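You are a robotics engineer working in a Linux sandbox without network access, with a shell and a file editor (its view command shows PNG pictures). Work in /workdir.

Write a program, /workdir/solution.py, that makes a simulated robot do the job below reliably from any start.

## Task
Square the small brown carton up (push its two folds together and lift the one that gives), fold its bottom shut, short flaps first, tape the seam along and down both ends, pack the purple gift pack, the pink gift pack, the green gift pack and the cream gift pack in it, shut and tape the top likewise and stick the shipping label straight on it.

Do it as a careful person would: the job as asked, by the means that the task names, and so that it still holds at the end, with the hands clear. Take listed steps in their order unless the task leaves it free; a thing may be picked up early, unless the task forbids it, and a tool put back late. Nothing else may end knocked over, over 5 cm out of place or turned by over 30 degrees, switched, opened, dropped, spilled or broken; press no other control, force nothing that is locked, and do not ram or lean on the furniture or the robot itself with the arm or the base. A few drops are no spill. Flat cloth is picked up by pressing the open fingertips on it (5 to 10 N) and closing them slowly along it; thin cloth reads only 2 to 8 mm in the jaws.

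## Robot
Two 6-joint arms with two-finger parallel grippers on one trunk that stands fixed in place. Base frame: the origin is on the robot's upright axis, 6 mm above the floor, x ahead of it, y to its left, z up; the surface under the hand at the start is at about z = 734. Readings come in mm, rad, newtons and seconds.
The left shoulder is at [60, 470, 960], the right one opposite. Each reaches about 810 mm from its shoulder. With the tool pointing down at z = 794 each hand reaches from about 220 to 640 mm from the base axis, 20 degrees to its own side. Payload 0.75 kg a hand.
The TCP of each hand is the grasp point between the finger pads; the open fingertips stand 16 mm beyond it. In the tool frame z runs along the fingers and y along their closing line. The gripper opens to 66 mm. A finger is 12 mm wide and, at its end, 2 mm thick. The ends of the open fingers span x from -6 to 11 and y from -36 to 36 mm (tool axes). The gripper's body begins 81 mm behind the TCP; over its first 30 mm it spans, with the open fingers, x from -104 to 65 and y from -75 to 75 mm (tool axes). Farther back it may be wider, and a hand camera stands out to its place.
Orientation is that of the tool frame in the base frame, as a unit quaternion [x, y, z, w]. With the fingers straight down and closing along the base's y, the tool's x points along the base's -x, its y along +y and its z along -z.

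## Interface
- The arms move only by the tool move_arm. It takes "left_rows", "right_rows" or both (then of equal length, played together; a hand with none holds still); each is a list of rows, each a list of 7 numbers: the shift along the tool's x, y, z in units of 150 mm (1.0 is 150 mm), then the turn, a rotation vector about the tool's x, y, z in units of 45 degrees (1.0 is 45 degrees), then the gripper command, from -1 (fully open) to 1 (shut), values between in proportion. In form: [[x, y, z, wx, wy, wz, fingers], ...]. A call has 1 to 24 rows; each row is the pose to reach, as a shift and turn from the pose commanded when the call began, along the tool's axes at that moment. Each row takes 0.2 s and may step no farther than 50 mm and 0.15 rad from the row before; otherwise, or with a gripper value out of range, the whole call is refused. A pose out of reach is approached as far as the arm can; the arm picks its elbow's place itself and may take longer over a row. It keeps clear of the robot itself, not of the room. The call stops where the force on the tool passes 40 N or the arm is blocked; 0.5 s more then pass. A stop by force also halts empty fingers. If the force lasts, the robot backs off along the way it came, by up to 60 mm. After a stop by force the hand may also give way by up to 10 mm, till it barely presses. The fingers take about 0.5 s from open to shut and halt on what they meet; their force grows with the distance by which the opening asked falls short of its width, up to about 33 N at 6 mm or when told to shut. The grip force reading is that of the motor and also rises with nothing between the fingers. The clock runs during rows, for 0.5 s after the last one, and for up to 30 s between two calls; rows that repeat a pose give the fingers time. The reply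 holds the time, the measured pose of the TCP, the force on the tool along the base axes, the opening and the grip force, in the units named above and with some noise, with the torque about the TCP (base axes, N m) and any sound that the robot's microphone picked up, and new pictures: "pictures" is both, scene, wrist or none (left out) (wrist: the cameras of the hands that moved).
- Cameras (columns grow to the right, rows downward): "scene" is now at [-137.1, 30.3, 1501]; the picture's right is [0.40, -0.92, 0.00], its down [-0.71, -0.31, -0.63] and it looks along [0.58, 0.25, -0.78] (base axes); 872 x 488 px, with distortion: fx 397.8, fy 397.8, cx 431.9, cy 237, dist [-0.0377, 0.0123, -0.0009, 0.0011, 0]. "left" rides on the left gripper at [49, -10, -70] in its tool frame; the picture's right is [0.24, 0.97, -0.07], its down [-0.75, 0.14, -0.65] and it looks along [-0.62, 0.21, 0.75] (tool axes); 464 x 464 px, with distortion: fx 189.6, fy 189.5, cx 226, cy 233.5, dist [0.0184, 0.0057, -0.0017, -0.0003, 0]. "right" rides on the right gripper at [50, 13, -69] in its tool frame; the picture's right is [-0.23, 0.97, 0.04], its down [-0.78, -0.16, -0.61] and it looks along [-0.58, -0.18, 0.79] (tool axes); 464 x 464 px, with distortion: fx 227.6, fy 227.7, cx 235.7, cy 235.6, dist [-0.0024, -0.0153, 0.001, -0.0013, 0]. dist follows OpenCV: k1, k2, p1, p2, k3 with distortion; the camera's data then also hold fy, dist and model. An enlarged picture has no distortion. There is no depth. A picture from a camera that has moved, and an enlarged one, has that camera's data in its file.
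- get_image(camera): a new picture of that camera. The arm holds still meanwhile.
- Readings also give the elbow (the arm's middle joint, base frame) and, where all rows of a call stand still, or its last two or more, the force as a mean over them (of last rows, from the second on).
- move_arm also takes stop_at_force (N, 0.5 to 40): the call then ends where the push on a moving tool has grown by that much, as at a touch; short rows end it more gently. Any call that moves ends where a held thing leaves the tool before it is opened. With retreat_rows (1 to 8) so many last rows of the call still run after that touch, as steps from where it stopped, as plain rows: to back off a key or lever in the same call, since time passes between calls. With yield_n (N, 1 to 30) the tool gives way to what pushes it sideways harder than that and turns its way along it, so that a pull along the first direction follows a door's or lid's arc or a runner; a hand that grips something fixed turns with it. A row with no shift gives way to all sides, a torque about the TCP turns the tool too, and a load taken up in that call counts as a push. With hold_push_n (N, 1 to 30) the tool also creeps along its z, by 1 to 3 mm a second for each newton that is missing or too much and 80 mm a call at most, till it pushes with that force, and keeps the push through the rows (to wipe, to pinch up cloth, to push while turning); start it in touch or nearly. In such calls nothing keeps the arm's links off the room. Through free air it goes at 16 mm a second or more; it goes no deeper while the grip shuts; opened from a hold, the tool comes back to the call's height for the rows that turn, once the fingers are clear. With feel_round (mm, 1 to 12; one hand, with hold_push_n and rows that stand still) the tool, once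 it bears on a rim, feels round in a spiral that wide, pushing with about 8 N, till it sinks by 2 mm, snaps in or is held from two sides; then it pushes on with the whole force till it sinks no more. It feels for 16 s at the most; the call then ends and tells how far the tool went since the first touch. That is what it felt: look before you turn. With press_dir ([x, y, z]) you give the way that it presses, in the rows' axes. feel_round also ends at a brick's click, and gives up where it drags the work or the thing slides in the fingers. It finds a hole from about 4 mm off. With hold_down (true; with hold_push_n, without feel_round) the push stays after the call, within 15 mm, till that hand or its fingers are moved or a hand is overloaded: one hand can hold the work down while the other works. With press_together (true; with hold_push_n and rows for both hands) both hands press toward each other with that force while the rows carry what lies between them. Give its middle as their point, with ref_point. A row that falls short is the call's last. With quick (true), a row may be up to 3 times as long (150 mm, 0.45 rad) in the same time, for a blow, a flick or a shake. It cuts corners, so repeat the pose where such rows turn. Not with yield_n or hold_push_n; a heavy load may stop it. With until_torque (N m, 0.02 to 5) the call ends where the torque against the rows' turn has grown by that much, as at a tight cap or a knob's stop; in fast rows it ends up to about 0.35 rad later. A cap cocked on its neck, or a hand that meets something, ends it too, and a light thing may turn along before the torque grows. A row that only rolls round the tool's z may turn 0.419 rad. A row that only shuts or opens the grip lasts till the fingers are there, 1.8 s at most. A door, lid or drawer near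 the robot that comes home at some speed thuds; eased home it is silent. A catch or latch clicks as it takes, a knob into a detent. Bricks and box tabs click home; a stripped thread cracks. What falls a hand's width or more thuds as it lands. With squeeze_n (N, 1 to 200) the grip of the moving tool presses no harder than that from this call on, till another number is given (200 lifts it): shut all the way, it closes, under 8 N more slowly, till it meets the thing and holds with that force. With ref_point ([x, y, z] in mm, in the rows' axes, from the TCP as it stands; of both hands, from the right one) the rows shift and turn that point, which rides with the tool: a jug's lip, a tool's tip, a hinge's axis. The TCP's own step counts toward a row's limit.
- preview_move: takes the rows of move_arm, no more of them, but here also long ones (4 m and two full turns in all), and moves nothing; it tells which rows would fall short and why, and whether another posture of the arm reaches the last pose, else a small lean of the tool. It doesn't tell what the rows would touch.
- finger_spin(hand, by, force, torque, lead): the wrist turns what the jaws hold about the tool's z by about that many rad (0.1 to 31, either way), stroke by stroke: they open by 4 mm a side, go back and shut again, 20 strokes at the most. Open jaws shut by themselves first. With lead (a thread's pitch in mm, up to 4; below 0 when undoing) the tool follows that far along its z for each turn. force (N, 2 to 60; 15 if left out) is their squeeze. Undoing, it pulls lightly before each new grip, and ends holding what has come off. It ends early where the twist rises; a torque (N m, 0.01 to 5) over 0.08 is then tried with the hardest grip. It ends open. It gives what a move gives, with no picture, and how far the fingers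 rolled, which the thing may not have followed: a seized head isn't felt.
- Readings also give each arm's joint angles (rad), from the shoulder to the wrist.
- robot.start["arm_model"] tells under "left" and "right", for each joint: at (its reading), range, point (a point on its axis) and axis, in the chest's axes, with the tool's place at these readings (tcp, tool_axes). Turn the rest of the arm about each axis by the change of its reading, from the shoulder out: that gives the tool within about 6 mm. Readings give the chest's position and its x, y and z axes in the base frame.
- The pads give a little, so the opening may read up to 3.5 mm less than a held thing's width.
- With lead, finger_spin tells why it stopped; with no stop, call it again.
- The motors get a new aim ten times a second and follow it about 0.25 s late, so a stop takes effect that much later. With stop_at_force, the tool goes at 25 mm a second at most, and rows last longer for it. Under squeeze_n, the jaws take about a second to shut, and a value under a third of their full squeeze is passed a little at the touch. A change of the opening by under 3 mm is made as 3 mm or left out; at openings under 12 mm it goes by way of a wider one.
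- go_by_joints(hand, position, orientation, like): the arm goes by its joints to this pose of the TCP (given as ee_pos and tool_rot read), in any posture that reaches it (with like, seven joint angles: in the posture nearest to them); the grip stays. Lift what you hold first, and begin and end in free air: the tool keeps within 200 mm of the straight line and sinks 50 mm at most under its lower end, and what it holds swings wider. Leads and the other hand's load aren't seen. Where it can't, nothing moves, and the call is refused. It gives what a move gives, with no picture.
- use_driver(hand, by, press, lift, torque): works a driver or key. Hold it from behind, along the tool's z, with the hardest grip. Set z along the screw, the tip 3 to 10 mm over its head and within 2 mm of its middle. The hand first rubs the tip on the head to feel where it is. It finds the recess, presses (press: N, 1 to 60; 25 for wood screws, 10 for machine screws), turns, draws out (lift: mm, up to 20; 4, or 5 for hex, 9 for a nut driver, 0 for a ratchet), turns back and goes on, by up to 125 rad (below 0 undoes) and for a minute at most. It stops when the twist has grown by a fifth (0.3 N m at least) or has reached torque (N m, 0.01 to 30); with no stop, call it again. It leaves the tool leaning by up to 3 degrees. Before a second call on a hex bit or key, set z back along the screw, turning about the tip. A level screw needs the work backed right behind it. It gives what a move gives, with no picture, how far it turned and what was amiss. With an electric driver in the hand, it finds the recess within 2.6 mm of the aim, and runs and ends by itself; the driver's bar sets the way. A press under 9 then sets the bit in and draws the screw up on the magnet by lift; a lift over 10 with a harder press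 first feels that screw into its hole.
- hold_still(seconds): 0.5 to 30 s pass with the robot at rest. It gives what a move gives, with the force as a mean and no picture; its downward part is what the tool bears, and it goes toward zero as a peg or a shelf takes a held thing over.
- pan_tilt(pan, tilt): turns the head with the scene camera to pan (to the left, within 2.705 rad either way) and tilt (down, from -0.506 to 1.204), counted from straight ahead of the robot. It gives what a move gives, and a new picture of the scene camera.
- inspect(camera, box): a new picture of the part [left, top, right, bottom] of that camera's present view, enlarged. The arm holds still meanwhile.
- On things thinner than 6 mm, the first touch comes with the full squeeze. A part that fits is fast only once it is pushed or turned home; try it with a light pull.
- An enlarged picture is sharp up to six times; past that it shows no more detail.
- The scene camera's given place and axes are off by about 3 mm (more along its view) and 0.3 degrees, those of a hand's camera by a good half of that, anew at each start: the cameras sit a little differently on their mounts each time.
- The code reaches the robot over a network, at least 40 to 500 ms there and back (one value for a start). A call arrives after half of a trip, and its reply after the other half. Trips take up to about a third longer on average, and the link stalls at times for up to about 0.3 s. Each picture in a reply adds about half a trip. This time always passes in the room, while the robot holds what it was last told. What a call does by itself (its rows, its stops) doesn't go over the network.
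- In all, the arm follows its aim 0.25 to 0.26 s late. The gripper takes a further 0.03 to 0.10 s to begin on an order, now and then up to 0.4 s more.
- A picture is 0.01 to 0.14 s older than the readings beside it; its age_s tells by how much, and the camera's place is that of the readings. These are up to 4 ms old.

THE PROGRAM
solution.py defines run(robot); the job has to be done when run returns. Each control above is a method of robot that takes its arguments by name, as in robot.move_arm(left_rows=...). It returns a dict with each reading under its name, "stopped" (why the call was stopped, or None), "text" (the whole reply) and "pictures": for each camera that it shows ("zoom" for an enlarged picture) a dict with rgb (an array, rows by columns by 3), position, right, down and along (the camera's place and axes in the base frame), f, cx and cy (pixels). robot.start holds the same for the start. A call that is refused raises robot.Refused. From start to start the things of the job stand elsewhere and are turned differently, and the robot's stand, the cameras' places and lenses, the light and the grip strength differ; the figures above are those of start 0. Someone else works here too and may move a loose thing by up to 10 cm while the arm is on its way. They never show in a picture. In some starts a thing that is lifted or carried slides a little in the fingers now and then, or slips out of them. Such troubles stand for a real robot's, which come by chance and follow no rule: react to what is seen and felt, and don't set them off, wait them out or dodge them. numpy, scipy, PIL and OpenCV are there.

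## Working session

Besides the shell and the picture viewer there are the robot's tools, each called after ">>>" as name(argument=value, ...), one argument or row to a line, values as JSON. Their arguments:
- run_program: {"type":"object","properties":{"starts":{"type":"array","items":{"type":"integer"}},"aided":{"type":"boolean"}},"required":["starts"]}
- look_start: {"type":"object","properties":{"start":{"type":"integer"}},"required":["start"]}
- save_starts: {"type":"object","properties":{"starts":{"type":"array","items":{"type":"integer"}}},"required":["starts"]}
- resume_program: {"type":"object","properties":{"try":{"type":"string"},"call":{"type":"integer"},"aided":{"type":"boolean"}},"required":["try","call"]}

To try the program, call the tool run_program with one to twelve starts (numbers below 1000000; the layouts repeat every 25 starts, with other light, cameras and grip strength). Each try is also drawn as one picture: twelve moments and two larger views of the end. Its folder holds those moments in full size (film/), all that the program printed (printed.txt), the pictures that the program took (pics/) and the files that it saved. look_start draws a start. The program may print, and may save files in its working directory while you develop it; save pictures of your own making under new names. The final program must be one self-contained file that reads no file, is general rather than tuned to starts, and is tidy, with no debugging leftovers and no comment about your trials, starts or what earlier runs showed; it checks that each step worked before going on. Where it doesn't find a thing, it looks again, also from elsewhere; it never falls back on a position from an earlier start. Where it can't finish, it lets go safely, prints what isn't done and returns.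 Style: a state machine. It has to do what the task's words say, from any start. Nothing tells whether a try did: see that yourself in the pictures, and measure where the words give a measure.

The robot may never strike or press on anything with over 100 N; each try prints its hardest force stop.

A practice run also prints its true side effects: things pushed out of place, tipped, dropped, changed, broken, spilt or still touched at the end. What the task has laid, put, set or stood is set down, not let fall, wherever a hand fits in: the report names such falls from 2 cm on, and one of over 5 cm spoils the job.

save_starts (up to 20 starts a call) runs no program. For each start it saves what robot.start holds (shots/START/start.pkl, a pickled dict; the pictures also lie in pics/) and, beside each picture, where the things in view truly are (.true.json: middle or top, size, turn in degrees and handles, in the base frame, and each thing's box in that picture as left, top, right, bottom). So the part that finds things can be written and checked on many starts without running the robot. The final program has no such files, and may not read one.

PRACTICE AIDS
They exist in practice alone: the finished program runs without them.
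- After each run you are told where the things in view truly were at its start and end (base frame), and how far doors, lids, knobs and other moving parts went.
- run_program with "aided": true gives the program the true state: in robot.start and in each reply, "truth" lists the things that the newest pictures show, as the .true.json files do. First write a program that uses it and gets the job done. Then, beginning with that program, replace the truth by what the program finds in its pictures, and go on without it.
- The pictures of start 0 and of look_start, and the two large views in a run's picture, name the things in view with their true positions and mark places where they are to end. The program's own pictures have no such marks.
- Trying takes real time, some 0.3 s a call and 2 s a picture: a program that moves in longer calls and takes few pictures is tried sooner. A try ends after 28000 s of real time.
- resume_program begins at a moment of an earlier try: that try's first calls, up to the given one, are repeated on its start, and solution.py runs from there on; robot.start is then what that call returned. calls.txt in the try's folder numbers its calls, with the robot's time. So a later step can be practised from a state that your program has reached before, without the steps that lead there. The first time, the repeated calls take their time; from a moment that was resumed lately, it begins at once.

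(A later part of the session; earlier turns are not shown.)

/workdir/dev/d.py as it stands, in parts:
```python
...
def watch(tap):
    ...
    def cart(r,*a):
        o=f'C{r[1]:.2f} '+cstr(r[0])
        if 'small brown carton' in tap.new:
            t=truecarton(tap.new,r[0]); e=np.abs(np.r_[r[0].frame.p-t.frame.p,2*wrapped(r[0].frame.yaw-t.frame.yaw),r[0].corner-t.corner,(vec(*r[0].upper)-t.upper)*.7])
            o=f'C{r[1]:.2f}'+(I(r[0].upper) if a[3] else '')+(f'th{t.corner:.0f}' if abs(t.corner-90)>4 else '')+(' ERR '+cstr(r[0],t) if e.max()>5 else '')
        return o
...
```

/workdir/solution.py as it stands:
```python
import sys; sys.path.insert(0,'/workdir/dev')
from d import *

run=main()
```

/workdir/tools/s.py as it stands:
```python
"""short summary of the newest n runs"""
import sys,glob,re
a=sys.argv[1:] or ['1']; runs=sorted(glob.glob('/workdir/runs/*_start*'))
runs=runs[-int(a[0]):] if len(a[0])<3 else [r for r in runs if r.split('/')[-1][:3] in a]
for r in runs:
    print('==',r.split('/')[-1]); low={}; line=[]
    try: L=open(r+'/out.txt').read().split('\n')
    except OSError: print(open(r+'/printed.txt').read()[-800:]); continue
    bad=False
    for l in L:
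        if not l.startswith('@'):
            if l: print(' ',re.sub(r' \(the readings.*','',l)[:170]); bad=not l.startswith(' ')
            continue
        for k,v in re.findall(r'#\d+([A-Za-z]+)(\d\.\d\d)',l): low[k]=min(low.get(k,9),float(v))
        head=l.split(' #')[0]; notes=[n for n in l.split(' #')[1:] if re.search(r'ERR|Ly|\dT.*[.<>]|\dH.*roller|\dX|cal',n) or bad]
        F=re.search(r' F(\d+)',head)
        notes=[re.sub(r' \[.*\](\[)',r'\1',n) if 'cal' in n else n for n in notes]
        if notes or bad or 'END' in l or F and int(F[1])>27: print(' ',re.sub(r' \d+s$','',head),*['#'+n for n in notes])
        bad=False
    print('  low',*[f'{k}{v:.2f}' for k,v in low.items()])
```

>>> run_program(
  starts=[3,6,7,4,9],
  aided=true,
)

```text
start 3: the program ran to its end; ended at 1273 s after 519 calls; force stops 0; side effects: none; picture: runs/098_start3/film.png
truly, at the start (base frame, mm): small brown carton middle [440.0, 53.0, 743.0], turned -102.0 degrees; purple gift pack middle [334.0, 389.0, 758.0], turned -87.0 degrees; small brown carton inside top [396.0, 62.0, 830.0], turned -102.0 degrees; pink gift pack middle [662.0, 220.0, 758.0], turned -79.0 degrees; green gift pack middle [549.0, 341.0, 758.0], turned -75.0 degrees; cream gift pack middle [423.0, 346.0, 758.0], turned -83.0 degrees; shipping label middle [712.0, -182.0, 817.0], turned -95.0 degrees; small brown carton back bottom flap middle [314.0, -94.0, 753.0], turned to 0.0 degrees (shut 90.0, open 0.0); small brown carton back wall middle [405.0, -113.0, 753.0], turned to 178.0 degrees (shut 90.0, open 0.0); small brown carton front bottom flap middle [348.0, 72.0, 743.0], turned to 0.0 degrees (shut 90.0, open 0.0); small brown carton left bottom flap middle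 [359.0, 106.0, 750.0], turned to 0.0 degrees (shut 90.0, open 0.0); small brown carton left wall middle [447.0, 88.0, 750.0], turned to 2.0 degrees (shut 90.0, open 0.0); small brown carton back top flap middle [497.0, -132.0, 753.0], turned to 0.0 degrees (shut 90.0, open 0.0); small brown carton front top flap middle [532.0, 34.0, 743.0], turned to 0.0 degrees (shut 90.0, open 0.0); small brown carton left top flap middle [535.0, 69.0, 750.0], turned to 0.0 degrees (shut 90.0, open 0.0); red tape gun middle [481.0, -341.0, 770.0], turned 18.0 degrees
truly, at the end (base frame, mm): small brown carton middle [394.0, 1.0, 794.0], turned -173.0 degrees; purple gift pack middle [323.0, 86.0, 765.0], turned -84.0 degrees; small brown carton inside top [383.0, 87.0, 749.0], turned -173.0 degrees; pink gift pack middle [388.0, 87.0, 761.0], turned -87.0 degrees; green gift pack middle [312.0, 82.0, 798.0], turned -83.0 degrees; cream gift pack middle [378.0, 89.0, 794.0], turned -85.0 degrees; shipping label middle [393.0, 51.0, 846.0], turned -83.0 degrees; red tape gun middle [486.0, -337.0, 770.0], turned 18.0 degrees; small brown carton back wall middle [372.0, 173.0, 794.0], turned to 90.1 degrees (shut 90.0, open 0.0); small brown carton back top flap middle [378.0, 130.0, 844.0], turned to 90.2 degrees (shut 90.0, open 0.0)
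truly, parts that move: small brown carton back bottom flap turns from 90 (shut) to 0 (open) degrees: 0 at the start, -6.2 to 90.3 on the way, 90 at the end; small brown carton back wall turns from 90 (shut) to 0 (open) degrees: 178 at the start, 82.2 to 178 on the way, 90.1 at the end; small brown carton front bottom flap turns from 90 (shut) to 0 (open) degrees: 0 at the start, -5.9 to 90.3 on the way, 90 at the end; small brown carton left bottom flap turns from 90 (shut) to 0 (open) degrees: 0 at the start, -1.6 to 162.8 on the way, 89.7 at the end; small brown carton left wall turns from 90 (shut) to 0 (open) degrees: 2 at the start, 2 to 97.8 on the way, 89.9 at the end; small brown carton back top flap turns from 90 (shut) to 0 (open) degrees: 0 at the start, -44.4 to 90.3 on the way, 90.2 at the end; small brown carton front top flap turns from 90 (shut) to 0 (open) degrees: 0 at the start, -46.6 to 90.3 on the way, 90.1 at the end; small brown carton left top flap turns from 90 (shut) to 0 (open) degrees: 0 at the start, 0 to 156.9 on the way, 89.9 at the end

start 6: the program ran to its end; ended at 387 s after 206 calls; force stops 0; side effects: none; picture: runs/098_start6/film.png
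truly, at the start (base frame, mm): small brown carton middle [354.0, 74.0, 749.0], turned -92.0 degrees; purple gift pack middle [530.0, 365.0, 766.0], turned -71.0 degrees; small brown carton inside top [309.0, 76.0, 836.0], turned -92.0 degrees; pink gift pack middle [256.0, 331.0, 766.0], turned -67.0 degrees; green gift pack middle [412.0, 406.0, 766.0], turned 58.0 degrees; cream gift pack middle [561.0, 96.0, 766.0], turned -92.0 degrees; shipping label middle [582.0, -240.0, 822.0], turned -92.0 degrees; small brown carton back wall middle [347.0, -95.0, 759.0], turned to 178.0 degrees (shut 90.0, open 0.0); small brown carton back top flap middle [441.0, -99.0, 759.0], turned to 0.0 degrees (shut 90.0, open 0.0); small brown carton back bottom flap middle [253.0, -92.0, 759.0], turned to 0.0 degrees (shut 90.0, open 0.0); small brown carton left wall middle [355.0, 109.0, 756.0], turned to 2.0 degrees (shut 90.0, open 0.0); small brown carton front top flap middle [448.0, 71.0, 749.0], turned to 0.0 degrees (shut 90.0, open 0.0); small brown carton front bottom flap middle [260.0, 78.0, 749.0], turned to 0.0 degrees (shut 90.0, open 0.0); small brown carton left top flap middle [445.0, 106.0, 756.0], turned to 0.0 degrees (shut 90.0, open 0.0); small brown carton left bottom flap middle [265.0, 113.0, 756.0], turned to 0.0 degrees (shut 90.0, open 0.0); label feeder middle [608.0, -241.0, 785.0], turned -92.0 degrees
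truly, at the end (base frame, mm): small brown carton middle [370.0, -11.0, 884.0], turned -43.0 degrees; purple gift pack middle [530.0, 365.0, 766.0], turned -71.0 degrees; small brown carton inside top [429.0, 53.0, 928.0], turned -43.0 degrees; pink gift pack middle [256.0, 331.0, 766.0], turned -67.0 degrees; green gift pack middle [412.0, 406.0, 766.0], turned 58.0 degrees; cream gift pack middle [583.0, 130.0, 766.0], turned -82.0 degrees; shipping label middle [582.0, -240.0, 822.0], turned -92.0 degrees; red tape gun middle [370.0, -389.0, 776.0], turned 68.0 degrees; small brown carton left wall middle [342.0, 134.0, 884.0], turned to 88.0 degrees (shut 90.0, open 0.0); small brown carton left bottom flap middle [372.0, 103.0, 932.0], turned to 88.1 degrees (shut 90.0, open 0.0); white liner pad middle [424.0, -694.0, 760.0], turned -86.0 degrees; small brown carton back bottom flap middle [492.0, 112.0, 977.0], turned to 1.4 degrees (shut 90.0, open 0.0); small brown carton left top flap middle [342.0, 134.0, 794.0], turned to 0.1 degrees (shut 90.0, open 0.0)
truly, parts that move: small brown carton back wall turns from 90 (shut) to 0 (open) degrees: 178 at the start, 72.7 to 178 on the way, 92 at the end; small brown carton back top flap turns from 90 (shut) to 0 (open) degrees: 0 at the start, -0.4 to 6.3 on the way, 2.2 at the end; small brown carton back bottom flap turns from 90 (shut) to 0 (open) degrees: 0 at the start, -19.4 to 6.5 on the way, 1.4 at the end; small brown carton left wall turns from 90 (shut) to 0 (open) degrees: 2 at the start, 2 to 107.3 on the way, 88 at the end; small brown carton front top flap turns from 90 (shut) to 0 (open) degrees: 0 at the start, -1.7 to 0.6 on the way, 0.1 at the end; small brown carton front bottom flap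 turns from 90 (shut) to 0 (open) degrees: 0 at the start, -19.9 to 13.2 on the way, 3.9 at the end; small brown carton left top flap turns from 90 (shut) to 0 (open) degrees: 0 at the start, 0 to 0.1 on the way, 0.1 at the end; small brown carton left bottom flap turns from 90 (shut) to 0 (open) degrees: 0 at the start, 0 to 161.4 on the way, 88.1 at the end

start 7: the program ran to its end; ended at 1087 s after 530 calls; force stops 0; side effects: none; picture: runs/098_start7/film.png
truly, at the start (base frame, mm): small brown carton middle [364.0, 170.0, 742.0], turned -86.0 degrees; purple gift pack middle [247.0, 386.0, 759.0], turned -74.0 degrees; small brown carton inside top [319.0, 167.0, 829.0], turned -86.0 degrees; pink gift pack middle [539.0, 482.0, 759.0], turned 85.0 degrees; green gift pack middle [560.0, 296.0, 759.0], turned -101.0 degrees; cream gift pack middle [409.0, 393.0, 759.0], turned -30.0 degrees; shipping label middle [624.0, -118.0, 816.0], turned -86.0 degrees; small brown carton back bottom flap middle [282.0, -6.0, 752.0], turned to 0.0 degrees (shut 90.0, open 0.0); small brown carton back wall middle [375.0, 0.0, 752.0], turned to 178.0 degrees (shut 90.0, open 0.0); small brown carton front bottom flap middle [270.0, 163.0, 742.0], turned to 0.0 degrees (shut 90.0, open 0.0); small brown carton left bottom flap middle [272.0, 198.0, 749.0], turned to 0.0 degrees (shut 90.0, open 0.0); small brown carton left wall middle [361.0, 205.0, 749.0], turned to 2.0 degrees (shut 90.0, open 0.0); small brown carton back top flap middle [469.0, 7.0, 752.0], turned to 0.0 degrees (shut 90.0, open 0.0); small brown carton front top flap middle [457.0, 176.0, 742.0], turned to 0.0 degrees (shut 90.0, open 0.0); small brown carton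 left top flap middle [451.0, 211.0, 749.0], turned to 0.0 degrees (shut 90.0, open 0.0); pink ribbon reel middle [642.0, 483.0, 751.0], turned -82.0 degrees
truly, at the end (base frame, mm): small brown carton middle [395.0, 1.0, 793.0], turned -175.0 degrees; purple gift pack middle [328.0, 81.0, 766.0], turned -85.0 degrees; green gift pack middle [320.0, 82.0, 802.0], turned -85.0 degrees; cream gift pack middle [382.0, 88.0, 799.0], turned -87.0 degrees; shipping label middle [394.0, 52.0, 845.0], turned -82.0 degrees; red tape gun middle [435.0, -267.0, 769.0], turned 40.0 degrees; white liner pad middle [516.0, -587.0, 753.0], turned -80.0 degrees; small brown carton back wall middle [380.0, 174.0, 793.0], turned to 90.1 degrees (shut 90.0, open 0.0); small brown carton back top flap middle [384.0, 131.0, 843.0], turned to 90.2 degrees (shut 90.0, open 0.0)
truly, parts that move: small brown carton back bottom flap turns from 90 (shut) to 0 (open) degrees: 0 at the start, -3.1 to 90.3 on the way, 90 at the end; small brown carton back wall turns from 90 (shut) to 0 (open) degrees: 178 at the start, 75.7 to 178 on the way, 90.1 at the end; small brown carton front bottom flap turns from 90 (shut) to 0 (open) degrees: 0 at the start, -2.7 to 90.3 on the way, 90 at the end; small brown carton left bottom flap turns from 90 (shut) to 0 (open) degrees: 0 at the start, -0.8 to 162.9 on the way, 89.7 at the end; small brown carton left wall turns from 90 (shut) to 0 (open) degrees: 2 at the start, 2 to 104.3 on the way, 89.9 at the end; small brown carton back top flap turns from 90 (shut) to 0 (open) degrees: 0 at the start, -47.4 to 90.3 on the way, 90.2 at the end; small brown carton front top flap turns from 90 (shut) to 0 (open) degrees: 0 at the start, -48.1 to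 90.3 on the way, 90.1 at the end; small brown carton left top flap turns from 90 (shut) to 0 (open) degrees: 0 at the start, 0 to 159.6 on the way, 89.9 at the end

start 4: the program ran to its end; ended at 642 s after 364 calls; force stops 0; side effects: none; picture: runs/098_start4/film.png
truly, at the start (base frame, mm): small brown carton middle [349.0, 58.0, 746.0], turned -74.0 degrees; purple gift pack middle [294.0, 342.0, 760.0], turned -81.0 degrees; small brown carton inside top [306.0, 46.0, 833.0], turned -74.0 degrees; pink gift pack middle [384.0, 307.0, 760.0], turned -93.0 degrees; green gift pack middle [513.0, 172.0, 760.0], turned -79.0 degrees; cream gift pack middle [592.0, 333.0, 760.0], turned -57.0 degrees; shipping label middle [596.0, -272.0, 819.0], turned -73.0 degrees; small brown carton front bottom flap middle [259.0, 32.0, 746.0], turned to 0.0 degrees (shut 90.0, open 0.0); small brown carton left bottom flap middle [253.0, 67.0, 753.0], turned to 0.0 degrees (shut 90.0, open 0.0); small brown carton back bottom flap middle [306.0, -131.0, 756.0], turned to 0.0 degrees (shut 90.0, open 0.0); small brown carton left wall middle [339.0, 92.0, 753.0], turned to 2.0 degrees (shut 90.0, open 0.0); small brown carton back wall middle [396.0, -105.0, 756.0], turned to 178.0 degrees (shut 90.0, open 0.0); small brown carton front top flap middle [439.0, 84.0, 746.0], turned to 0.0 degrees (shut 90.0, open 0.0); small brown carton left top flap middle [425.0, 117.0, 753.0], turned to 0.0 degrees (shut 90.0, open 0.0); small brown carton back top flap middle [486.0, -79.0, 756.0], turned to 0.0 degrees (shut 90.0, open 0.0); red tape gun middle [354.0, -353.0, 773.0], turned 61.0 degrees
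truly, at the end (base frame, mm): small brown carton middle [349.0, -62.0, 796.0], turned 154.0 degrees; purple gift pack middle [332.0, 43.0, 768.0], turned -114.0 degrees; small brown carton inside top [387.0, 16.0, 752.0], turned 154.0 degrees; pink gift pack middle [385.0, 16.0, 764.0], turned -115.0 degrees; green gift pack middle [514.0, 173.0, 760.0], turned -80.0 degrees; cream gift pack middle [592.0, 333.0, 760.0], turned -57.0 degrees; shipping label middle [596.0, -272.0, 819.0], turned -73.0 degrees; red tape gun middle [360.0, -349.0, 773.0], turned 60.0 degrees; white liner pad middle [401.0, -710.0, 758.0], turned -90.0 degrees; small brown carton back top flap middle [429.0, 114.0, 885.0], turned to -27.4 degrees (shut 90.0, open 0.0); small brown carton front top flap middle [340.0, -80.0, 885.0], turned to -27.4 degrees (shut 90.0, open 0.0); small brown carton right top flap middle [275.0, 70.0, 886.0], turned to 0.0 degrees (shut 90.0, open 0.0)
truly, parts that move: small brown carton front bottom flap turns from 90 (shut) to 0 (open) degrees: 0 at the start, -4.6 to 90.3 on the way, 90.1 at the end; small brown carton left bottom flap turns from 90 (shut) to 0 (open) degrees: 0 at the start, -0.7 to 163.1 on the way, 89.8 at the end; small brown carton back bottom flap turns from 90 (shut) to 0 (open) degrees: 0 at the start, -4.4 to 90.1 on the way, 90 at the end; small brown carton left wall turns from 90 (shut) to 0 (open) degrees: 2 at the start, 2 to 98.2 on the way, 88.4 at the end; small brown carton back wall turns from 90 (shut) to 0 (open) degrees: 178 at the start, 81.8 to 178 on the way, 91.6 at the end; small brown carton front top flap turns from 90 (shut) to 0 (open) degrees: 0 at the start, -51.5 to 3.4 on the way, -27.4 at the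 end; small brown carton left top flap turns from 90 (shut) to 0 (open) degrees: 0 at the start, 0 to 0.1 on the way, 0.1 at the end; small brown carton back top flap turns from 90 (shut) to 0 (open) degrees: 0 at the start, -51 to 1.9 on the way, -27.4 at the end

start 9: the program ran to its end; ended at 92 s after 118 calls; force stops 0; side effects: none; picture: runs/098_start9/film.png
truly, at the start (base frame, mm): small brown carton middle [338.0, 129.0, 751.0], turned -91.0 degrees; purple gift pack middle [581.0, 419.0, 769.0], turned -73.0 degrees; small brown carton inside top [294.0, 130.0, 838.0], turned -91.0 degrees; pink gift pack middle [378.0, 424.0, 769.0], turned -78.0 degrees; green gift pack middle [467.0, 422.0, 769.0], turned -95.0 degrees; cream gift pack middle [271.0, 407.0, 769.0], turned 70.0 degrees; shipping label middle [648.0, -127.0, 825.0], turned -83.0 degrees; small brown carton back bottom flap middle [241.0, -39.0, 761.0], turned to 0.0 degrees (shut 90.0, open 0.0); small brown carton back wall middle [335.0, -41.0, 761.0], turned to 178.0 degrees (shut 90.0, open 0.0); small brown carton front bottom flap middle [244.0, 131.0, 751.0], turned to 0.0 degrees (shut 90.0, open 0.0); small brown carton left bottom flap middle [249.0, 166.0, 758.0], turned to 0.0 degrees (shut 90.0, open 0.0); small brown carton left wall middle [339.0, 164.0, 758.0], turned to 2.0 degrees (shut 90.0, open 0.0); small brown carton back top flap middle [429.0, -43.0, 761.0], turned to 0.0 degrees (shut 90.0, open 0.0); small brown carton front top flap middle [432.0, 127.0, 751.0], turned to 0.0 degrees (shut 90.0, open 0.0); small brown carton left top flap middle [429.0, 162.0, 758.0], turned to 0.0 degrees (shut 90.0, open 0.0); pink ribbon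 reel middle [669.0, 466.0, 761.0], turned -130.0 degrees
truly, at the end (base frame, mm): small brown carton middle [338.0, 129.0, 751.0], turned -91.0 degrees; purple gift pack middle [581.0, 419.0, 769.0], turned -73.0 degrees; small brown carton inside top [294.0, 130.0, 838.0], turned -91.0 degrees; pink gift pack middle [378.0, 424.0, 769.0], turned -78.0 degrees; green gift pack middle [467.0, 422.0, 769.0], turned -95.0 degrees; cream gift pack middle [271.0, 407.0, 769.0], turned 70.0 degrees; shipping label middle [648.0, -127.0, 825.0], turned -83.0 degrees; red tape gun middle [435.0, -341.0, 779.0], turned 10.0 degrees; white liner pad middle [528.0, -600.0, 763.0], turned -82.0 degrees; small brown carton left bottom flap middle [249.0, 166.0, 758.0], turned to 0.0 degrees (shut 90.0, open 0.0)
truly, parts that move: small brown carton back bottom flap turns from 90 (shut) to 0 (open) degrees: 0 at the start, 0 to 0 on the way, 0 at the end; small brown carton back wall turns from 90 (shut) to 0 (open) degrees: 178 at the start, 178 to 178 on the way, 178 at the end; small brown carton front bottom flap turns from 90 (shut) to 0 (open) degrees: 0 at the start, 0 to 0 on the way, 0 at the end; small brown carton left bottom flap turns from 90 (shut) to 0 (open) degrees: 0 at the start, 0 to 0 on the way, 0 at the end; small brown carton left wall turns from 90 (shut) to 0 (open) degrees: 2 at the start, 2 to 2 on the way, 2 at the end; small brown carton back top flap turns from 90 (shut) to 0 (open) degrees: 0 at the start, 0 to 0 on the way, 0 at the end; small brown carton front top flap turns from 90 (shut) to 0 (open) degrees: 0 at the start, 0 to 0 on the way, 0 at the end; small brown carton left top flap turns from 90 (shut) to 0 (open) degrees: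 0 at the start, 0 to 0 on the way, 0 at the end
```

```bash
cd /workdir; sed -i 's/if e.max()>5 else/if e.max()>9 else/' dev/d.py; sed -i "s/re.search(r'ERR|Ly/re.search(r'ERR .-?(\\\\d\\\\d|9)|ERR .-?\\\\d,-?\\\\d\\\\d|Ly/" tools/s.py; python3 tools/s.py 5
```

```text
== 098_start3
  @19 calibrate_arms F9 #42cal0.63[-3,-5,-1]
  @112 check_opened F5 #115Ly0.56 th19[4,-1,-1]
  @176 take_gun F16 #190H0.89[-2,0,-3][1,5,-1]rollerErr[4,3,0]
  @405 take_gun F15 #419H0.89[-1,1,-3][1,5,-1]rollerErr[4,4,1]
  @470 clear_feeder F16 #476C0.23 ERR [-67,19,1] yaw22.3 th4.3 [0,0,-2,-1] #483C0.44 ERR [6,-26,1] yaw0.2 th-0.4 [0,0,0,-2] #484C0.38 ERR [1,22,1] yaw-0.1 th-0.1 [0,0,0,-1]
  @484 take_label F10 #495X-0.04
  stick_label: the carton has been moved
  @495 stick_label F10 #496C0.43 ERR [6,-26,1] yaw0.3 th-0.6 [0,0,-1,-2] #497C0.40 ERR [1,22,1] yaw-0.0 th-0.1 [-1,0,-5,0] #499C0.48 #500C0.29 ERR [-77,11,1] yaw1.3 th1.9 [0,0,0,-1]
  @501 stick_label F11 #503C0.23 ERR [-53,14,1] yaw0.6 th1.6 [-1,-1,3,0]
  @517 check_label F0 #519X0.61 #519X0.84[5,3,0]yaw0.2
  @519 END []
  low f0.54 p0.36 g0.76 S0.60 l0.55 cal0.63 Ly0.56 C0.23 H0.47 X0.61
== 098_start4
  @19 calibrate_arms F7 #39cal0.72[0,3,1]
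  @109 check_opened F5 #112Ly0.60 th18[-1,2,-1]
  @174 take_gun F17 #189H0.87[-1,0,-3][0,9,-1]rollerErr[5,4,1]
  pack_gift: the green gift pack is not to be seen
  @309 pack_gift F6 #310C0.65 #311p0.00 #313p0.00 #316p0.00
  pack_gift: the green gift pack is not to be seen
  @320 pack_gift F4 #321C0.69 #322p0.00 #324p0.00 #327p0.00
  pack_gift: the green gift pack is not to be seen
  @331 pack_gift F4 #332C0.68 #333p0.00 #335p0.00 #338p0.00
  pack_gift: the green gift pack is not to be seen
  @342 pack_gift F5 #343C0.68 #344p0.00 #346p0.00 #349p0.00
  pack_gift: the green gift pack is not to be seen
  @353 pack_gift F4 #354C0.69 #355p0.00 #357p0.00 #360p0.00
  @364 END ['pack the green gift pack']
  low f0.33 p0.00 g0.79 S0.57 l0.68 cal0.72 Ly0.60 C0.53 H0.80
== 098_start6
  @19 calibrate_arms F7 #39cal0.59[13,-6,-2]
  @107 check_opened F5 #110Ly0.66 th18[6,-1,-2]
  check_bottom_short_flaps: the short flaps do not stay down
  @134 check_bottom_short_flaps F14 #137C0.66[89,72,-4,-5] ERR [7,-1,-1] yaw0.1 th0.1 [-9,-1,0,0]
     #165 L363 !! stopped in row 13 (left hand): the arm was blocked (hand on something outside)
  fold_bottom_long_flaps: stopped in row 13 (left hand): the arm was blocked (hand on something outside)
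  @159 fold_bottom_long_flaps F10 #160C0.69[92,87,-7,-3] ERR [6,-1,-1] yaw0.3 th0.0 [0,11,-1,0]
     #178 L363 !! stopped in row 14 (left hand): the arm was blocked (hand on something outside)
  fold_bottom_long_flaps: stopped in row 14 (left hand): the arm was blocked (hand on something outside)
  @171 fold_bottom_long_flaps F12 #172C0.74[88,85,1,2] ERR [7,-1,-1] yaw-0.0 th-0.1 [0,0,-1,1]
     #191 L363 !! stopped in row 14 (left hand): the arm was blocked (hand on something outside)
  fold_bottom_long_flaps: stopped in row 14 (left hand): the arm was blocked (hand on something outside)
  @184 fold_bottom_long_flaps F12 #185C0.78[88,76,2,2] ERR [7,-1,-1] yaw0.4 th0.1 [0,0,0,1]
  fold_bottom_long_flaps: the left hand does not reach there
  @198 fold_bottom_long_flaps F6 #199C0.73[89,77,3,2] ERR [8,-1,-2] yaw-0.1 th0.3 [0,0,0,1]
  fold_bottom_long_flaps: the left hand does not reach there
  @202 fold_bottom_long_flaps F7 #203C0.69[89,77,3,2] ERR [8,-1,-2] yaw-0.1 th0.3 [1,0,0,1]
  @206 END ['shut and tape its bottom']
  low f0.46 p0.33 g0.72 S0.62 l0.54 cal0.59 Ly0.66 C0.66
== 098_start7
  @19 calibrate_arms F8 #40cal0.61[-3,4,-1]
  @110 check_opened F5 #113Ly0.59 th18[1,0,-3]
     #176 L446 !! right hand out of reach: row 23 (row 23: the arm can't take that pose from this posture; short by 24.0 mm and 0.122 rad)
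  take_gun: a pose was out of reach
  @171 take_gun F16 #172C0.63 #174g0.79 #175S0.83
  take_gun: the gun's handle is not between the fingers
  @179 take_gun F16 #180C0.62 #182g0.79 #183S0.82 #186S0.92[1,-3,-1]
     #199 L446 !! right hand out of reach: row 3 (row 3: joint 4 at its end (1 is at the shoulder); short by 19.0 mm and 0.122 rad)
  take_gun: a pose was out of reach
     #202 L54 !! right hand out of reach: row 3 (row 3: joint 5 at its end (1 is at the shoulder); short by 18.0 mm and 0.087 rad)
  letting go: a pose was out of reach
     #204 L54 !! right hand out of reach: row 1 (row 1: joint 5 at its end (1 is at the shoulder); short by 7.0 mm and 0.07 rad)
     #206 swing
  @206 take_gun F17 #219H0.84[-1,0,-1][0,4,-1]rollerErr[3,-1,0]
  @425 take_gun F19 #439H0.87[-1,0,1][0,3,-1]rollerErr[4,1,-1]
  @487 clear_feeder F20 #499C0.46 ERR [-1,24,-1] yaw-0.3 th-0.1 [0,0,0,1] #500C0.43 ERR [-1,24,-1] yaw-0.1 th-0.3 [0,0,0,1]
  @500 take_label F8 #512X-0.02
  @527 check_label F0 #530X0.65 #530X0.84[2,4,0]yaw2.2
  @530 END []
  low f0.51 p0.34 g0.79 S0.58 l0.65 cal0.61 Ly0.59 C0.43 H0.63 X0.65
== 098_start9
  survey: the flat carton is not to be seen
  @0 survey F9 #6f0.35 #8f0.34 #11f0.36
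  survey: the shipping label is not to be seen
  @15 survey F6 #19f0.37 #21f0.37 #24p0.23 #26p0.42 #28p0.41 #30p0.45 #32g0.75 #33S0.54[29,-15,-32] #34l0.57 #35S0.43[44,-11,-32] #36l0.56 #37S0.48[34,-10,-32] #39l0.54 #40S0.42[46,-5,-32]
  survey: the shipping label is not to be seen
  @43 survey F6 #47f0.36 #49p0.29 #51p0.45 #53p0.45 #55p0.50 #57g0.75 #58S0.47[29,-18,-35] #59l0.58 #60S0.32 #61l0.60 #62S0.43[46,-8,-35] #64l0.54 #65S0.43[46,-5,-35]
  survey: the shipping label is not to be seen
  @68 survey F6 #72f0.35 #74p0.28 #76p0.48 #78p0.45 #80p0.48 #82g0.75 #83S0.49[29,-18,-35] #84l0.58 #85S0.42[47,-7,-35] #86l0.60 #87S0.43[46,-8,-35] #89l0.55 #90S0.42[46,-5,-35]
  survey: the shipping label is not to be seen
  @93 survey F7 #97f0.35 #99p0.28 #101p0.48 #103p0.45 #105p0.48 #107g0.75 #108S0.49[29,-18,-35] #109l0.57 #110S0.42[47,-7,-35] #111l0.60 #112S0.32 #114l0.55 #115S0.32[48,-7,-35]
  @118 END ['square the carton up']
  low f0.34 p0.23 g0.75 S0.32 l0.54
```

```bash
cd /workdir && ls && wc -l src/*.py && ls runs | tail -20 && cat tools/go.sh
```

```text
dev
old
pics
runs
shots
solution.py
src
start0
tools
v
  168 src/a_geometry.py
  284 src/b_arms.py
  181 src/c_vision.py
  115 src/d_things.py
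  237 src/e_finding.py
  111 src/f_bench.py
  770 src/g_job.py
 1866 total
091_start1
092_start0
092_start1
092_start4
093_start4
094_start4
095_start0
095_start1
095_start2
096_start3
096_start5
096_start6
096_start7
096_start8
097_start7
098_start3
098_start4
098_start6
098_start7
098_start9
#!/bin/bash
# go.sh "main args" ["extra code"]
printf "import sys; sys.path.insert(0,'/workdir/dev')\nfrom d import *\n%s\nrun=main(%s)\n" "$2" "$1" > /workdir/solution.py
```

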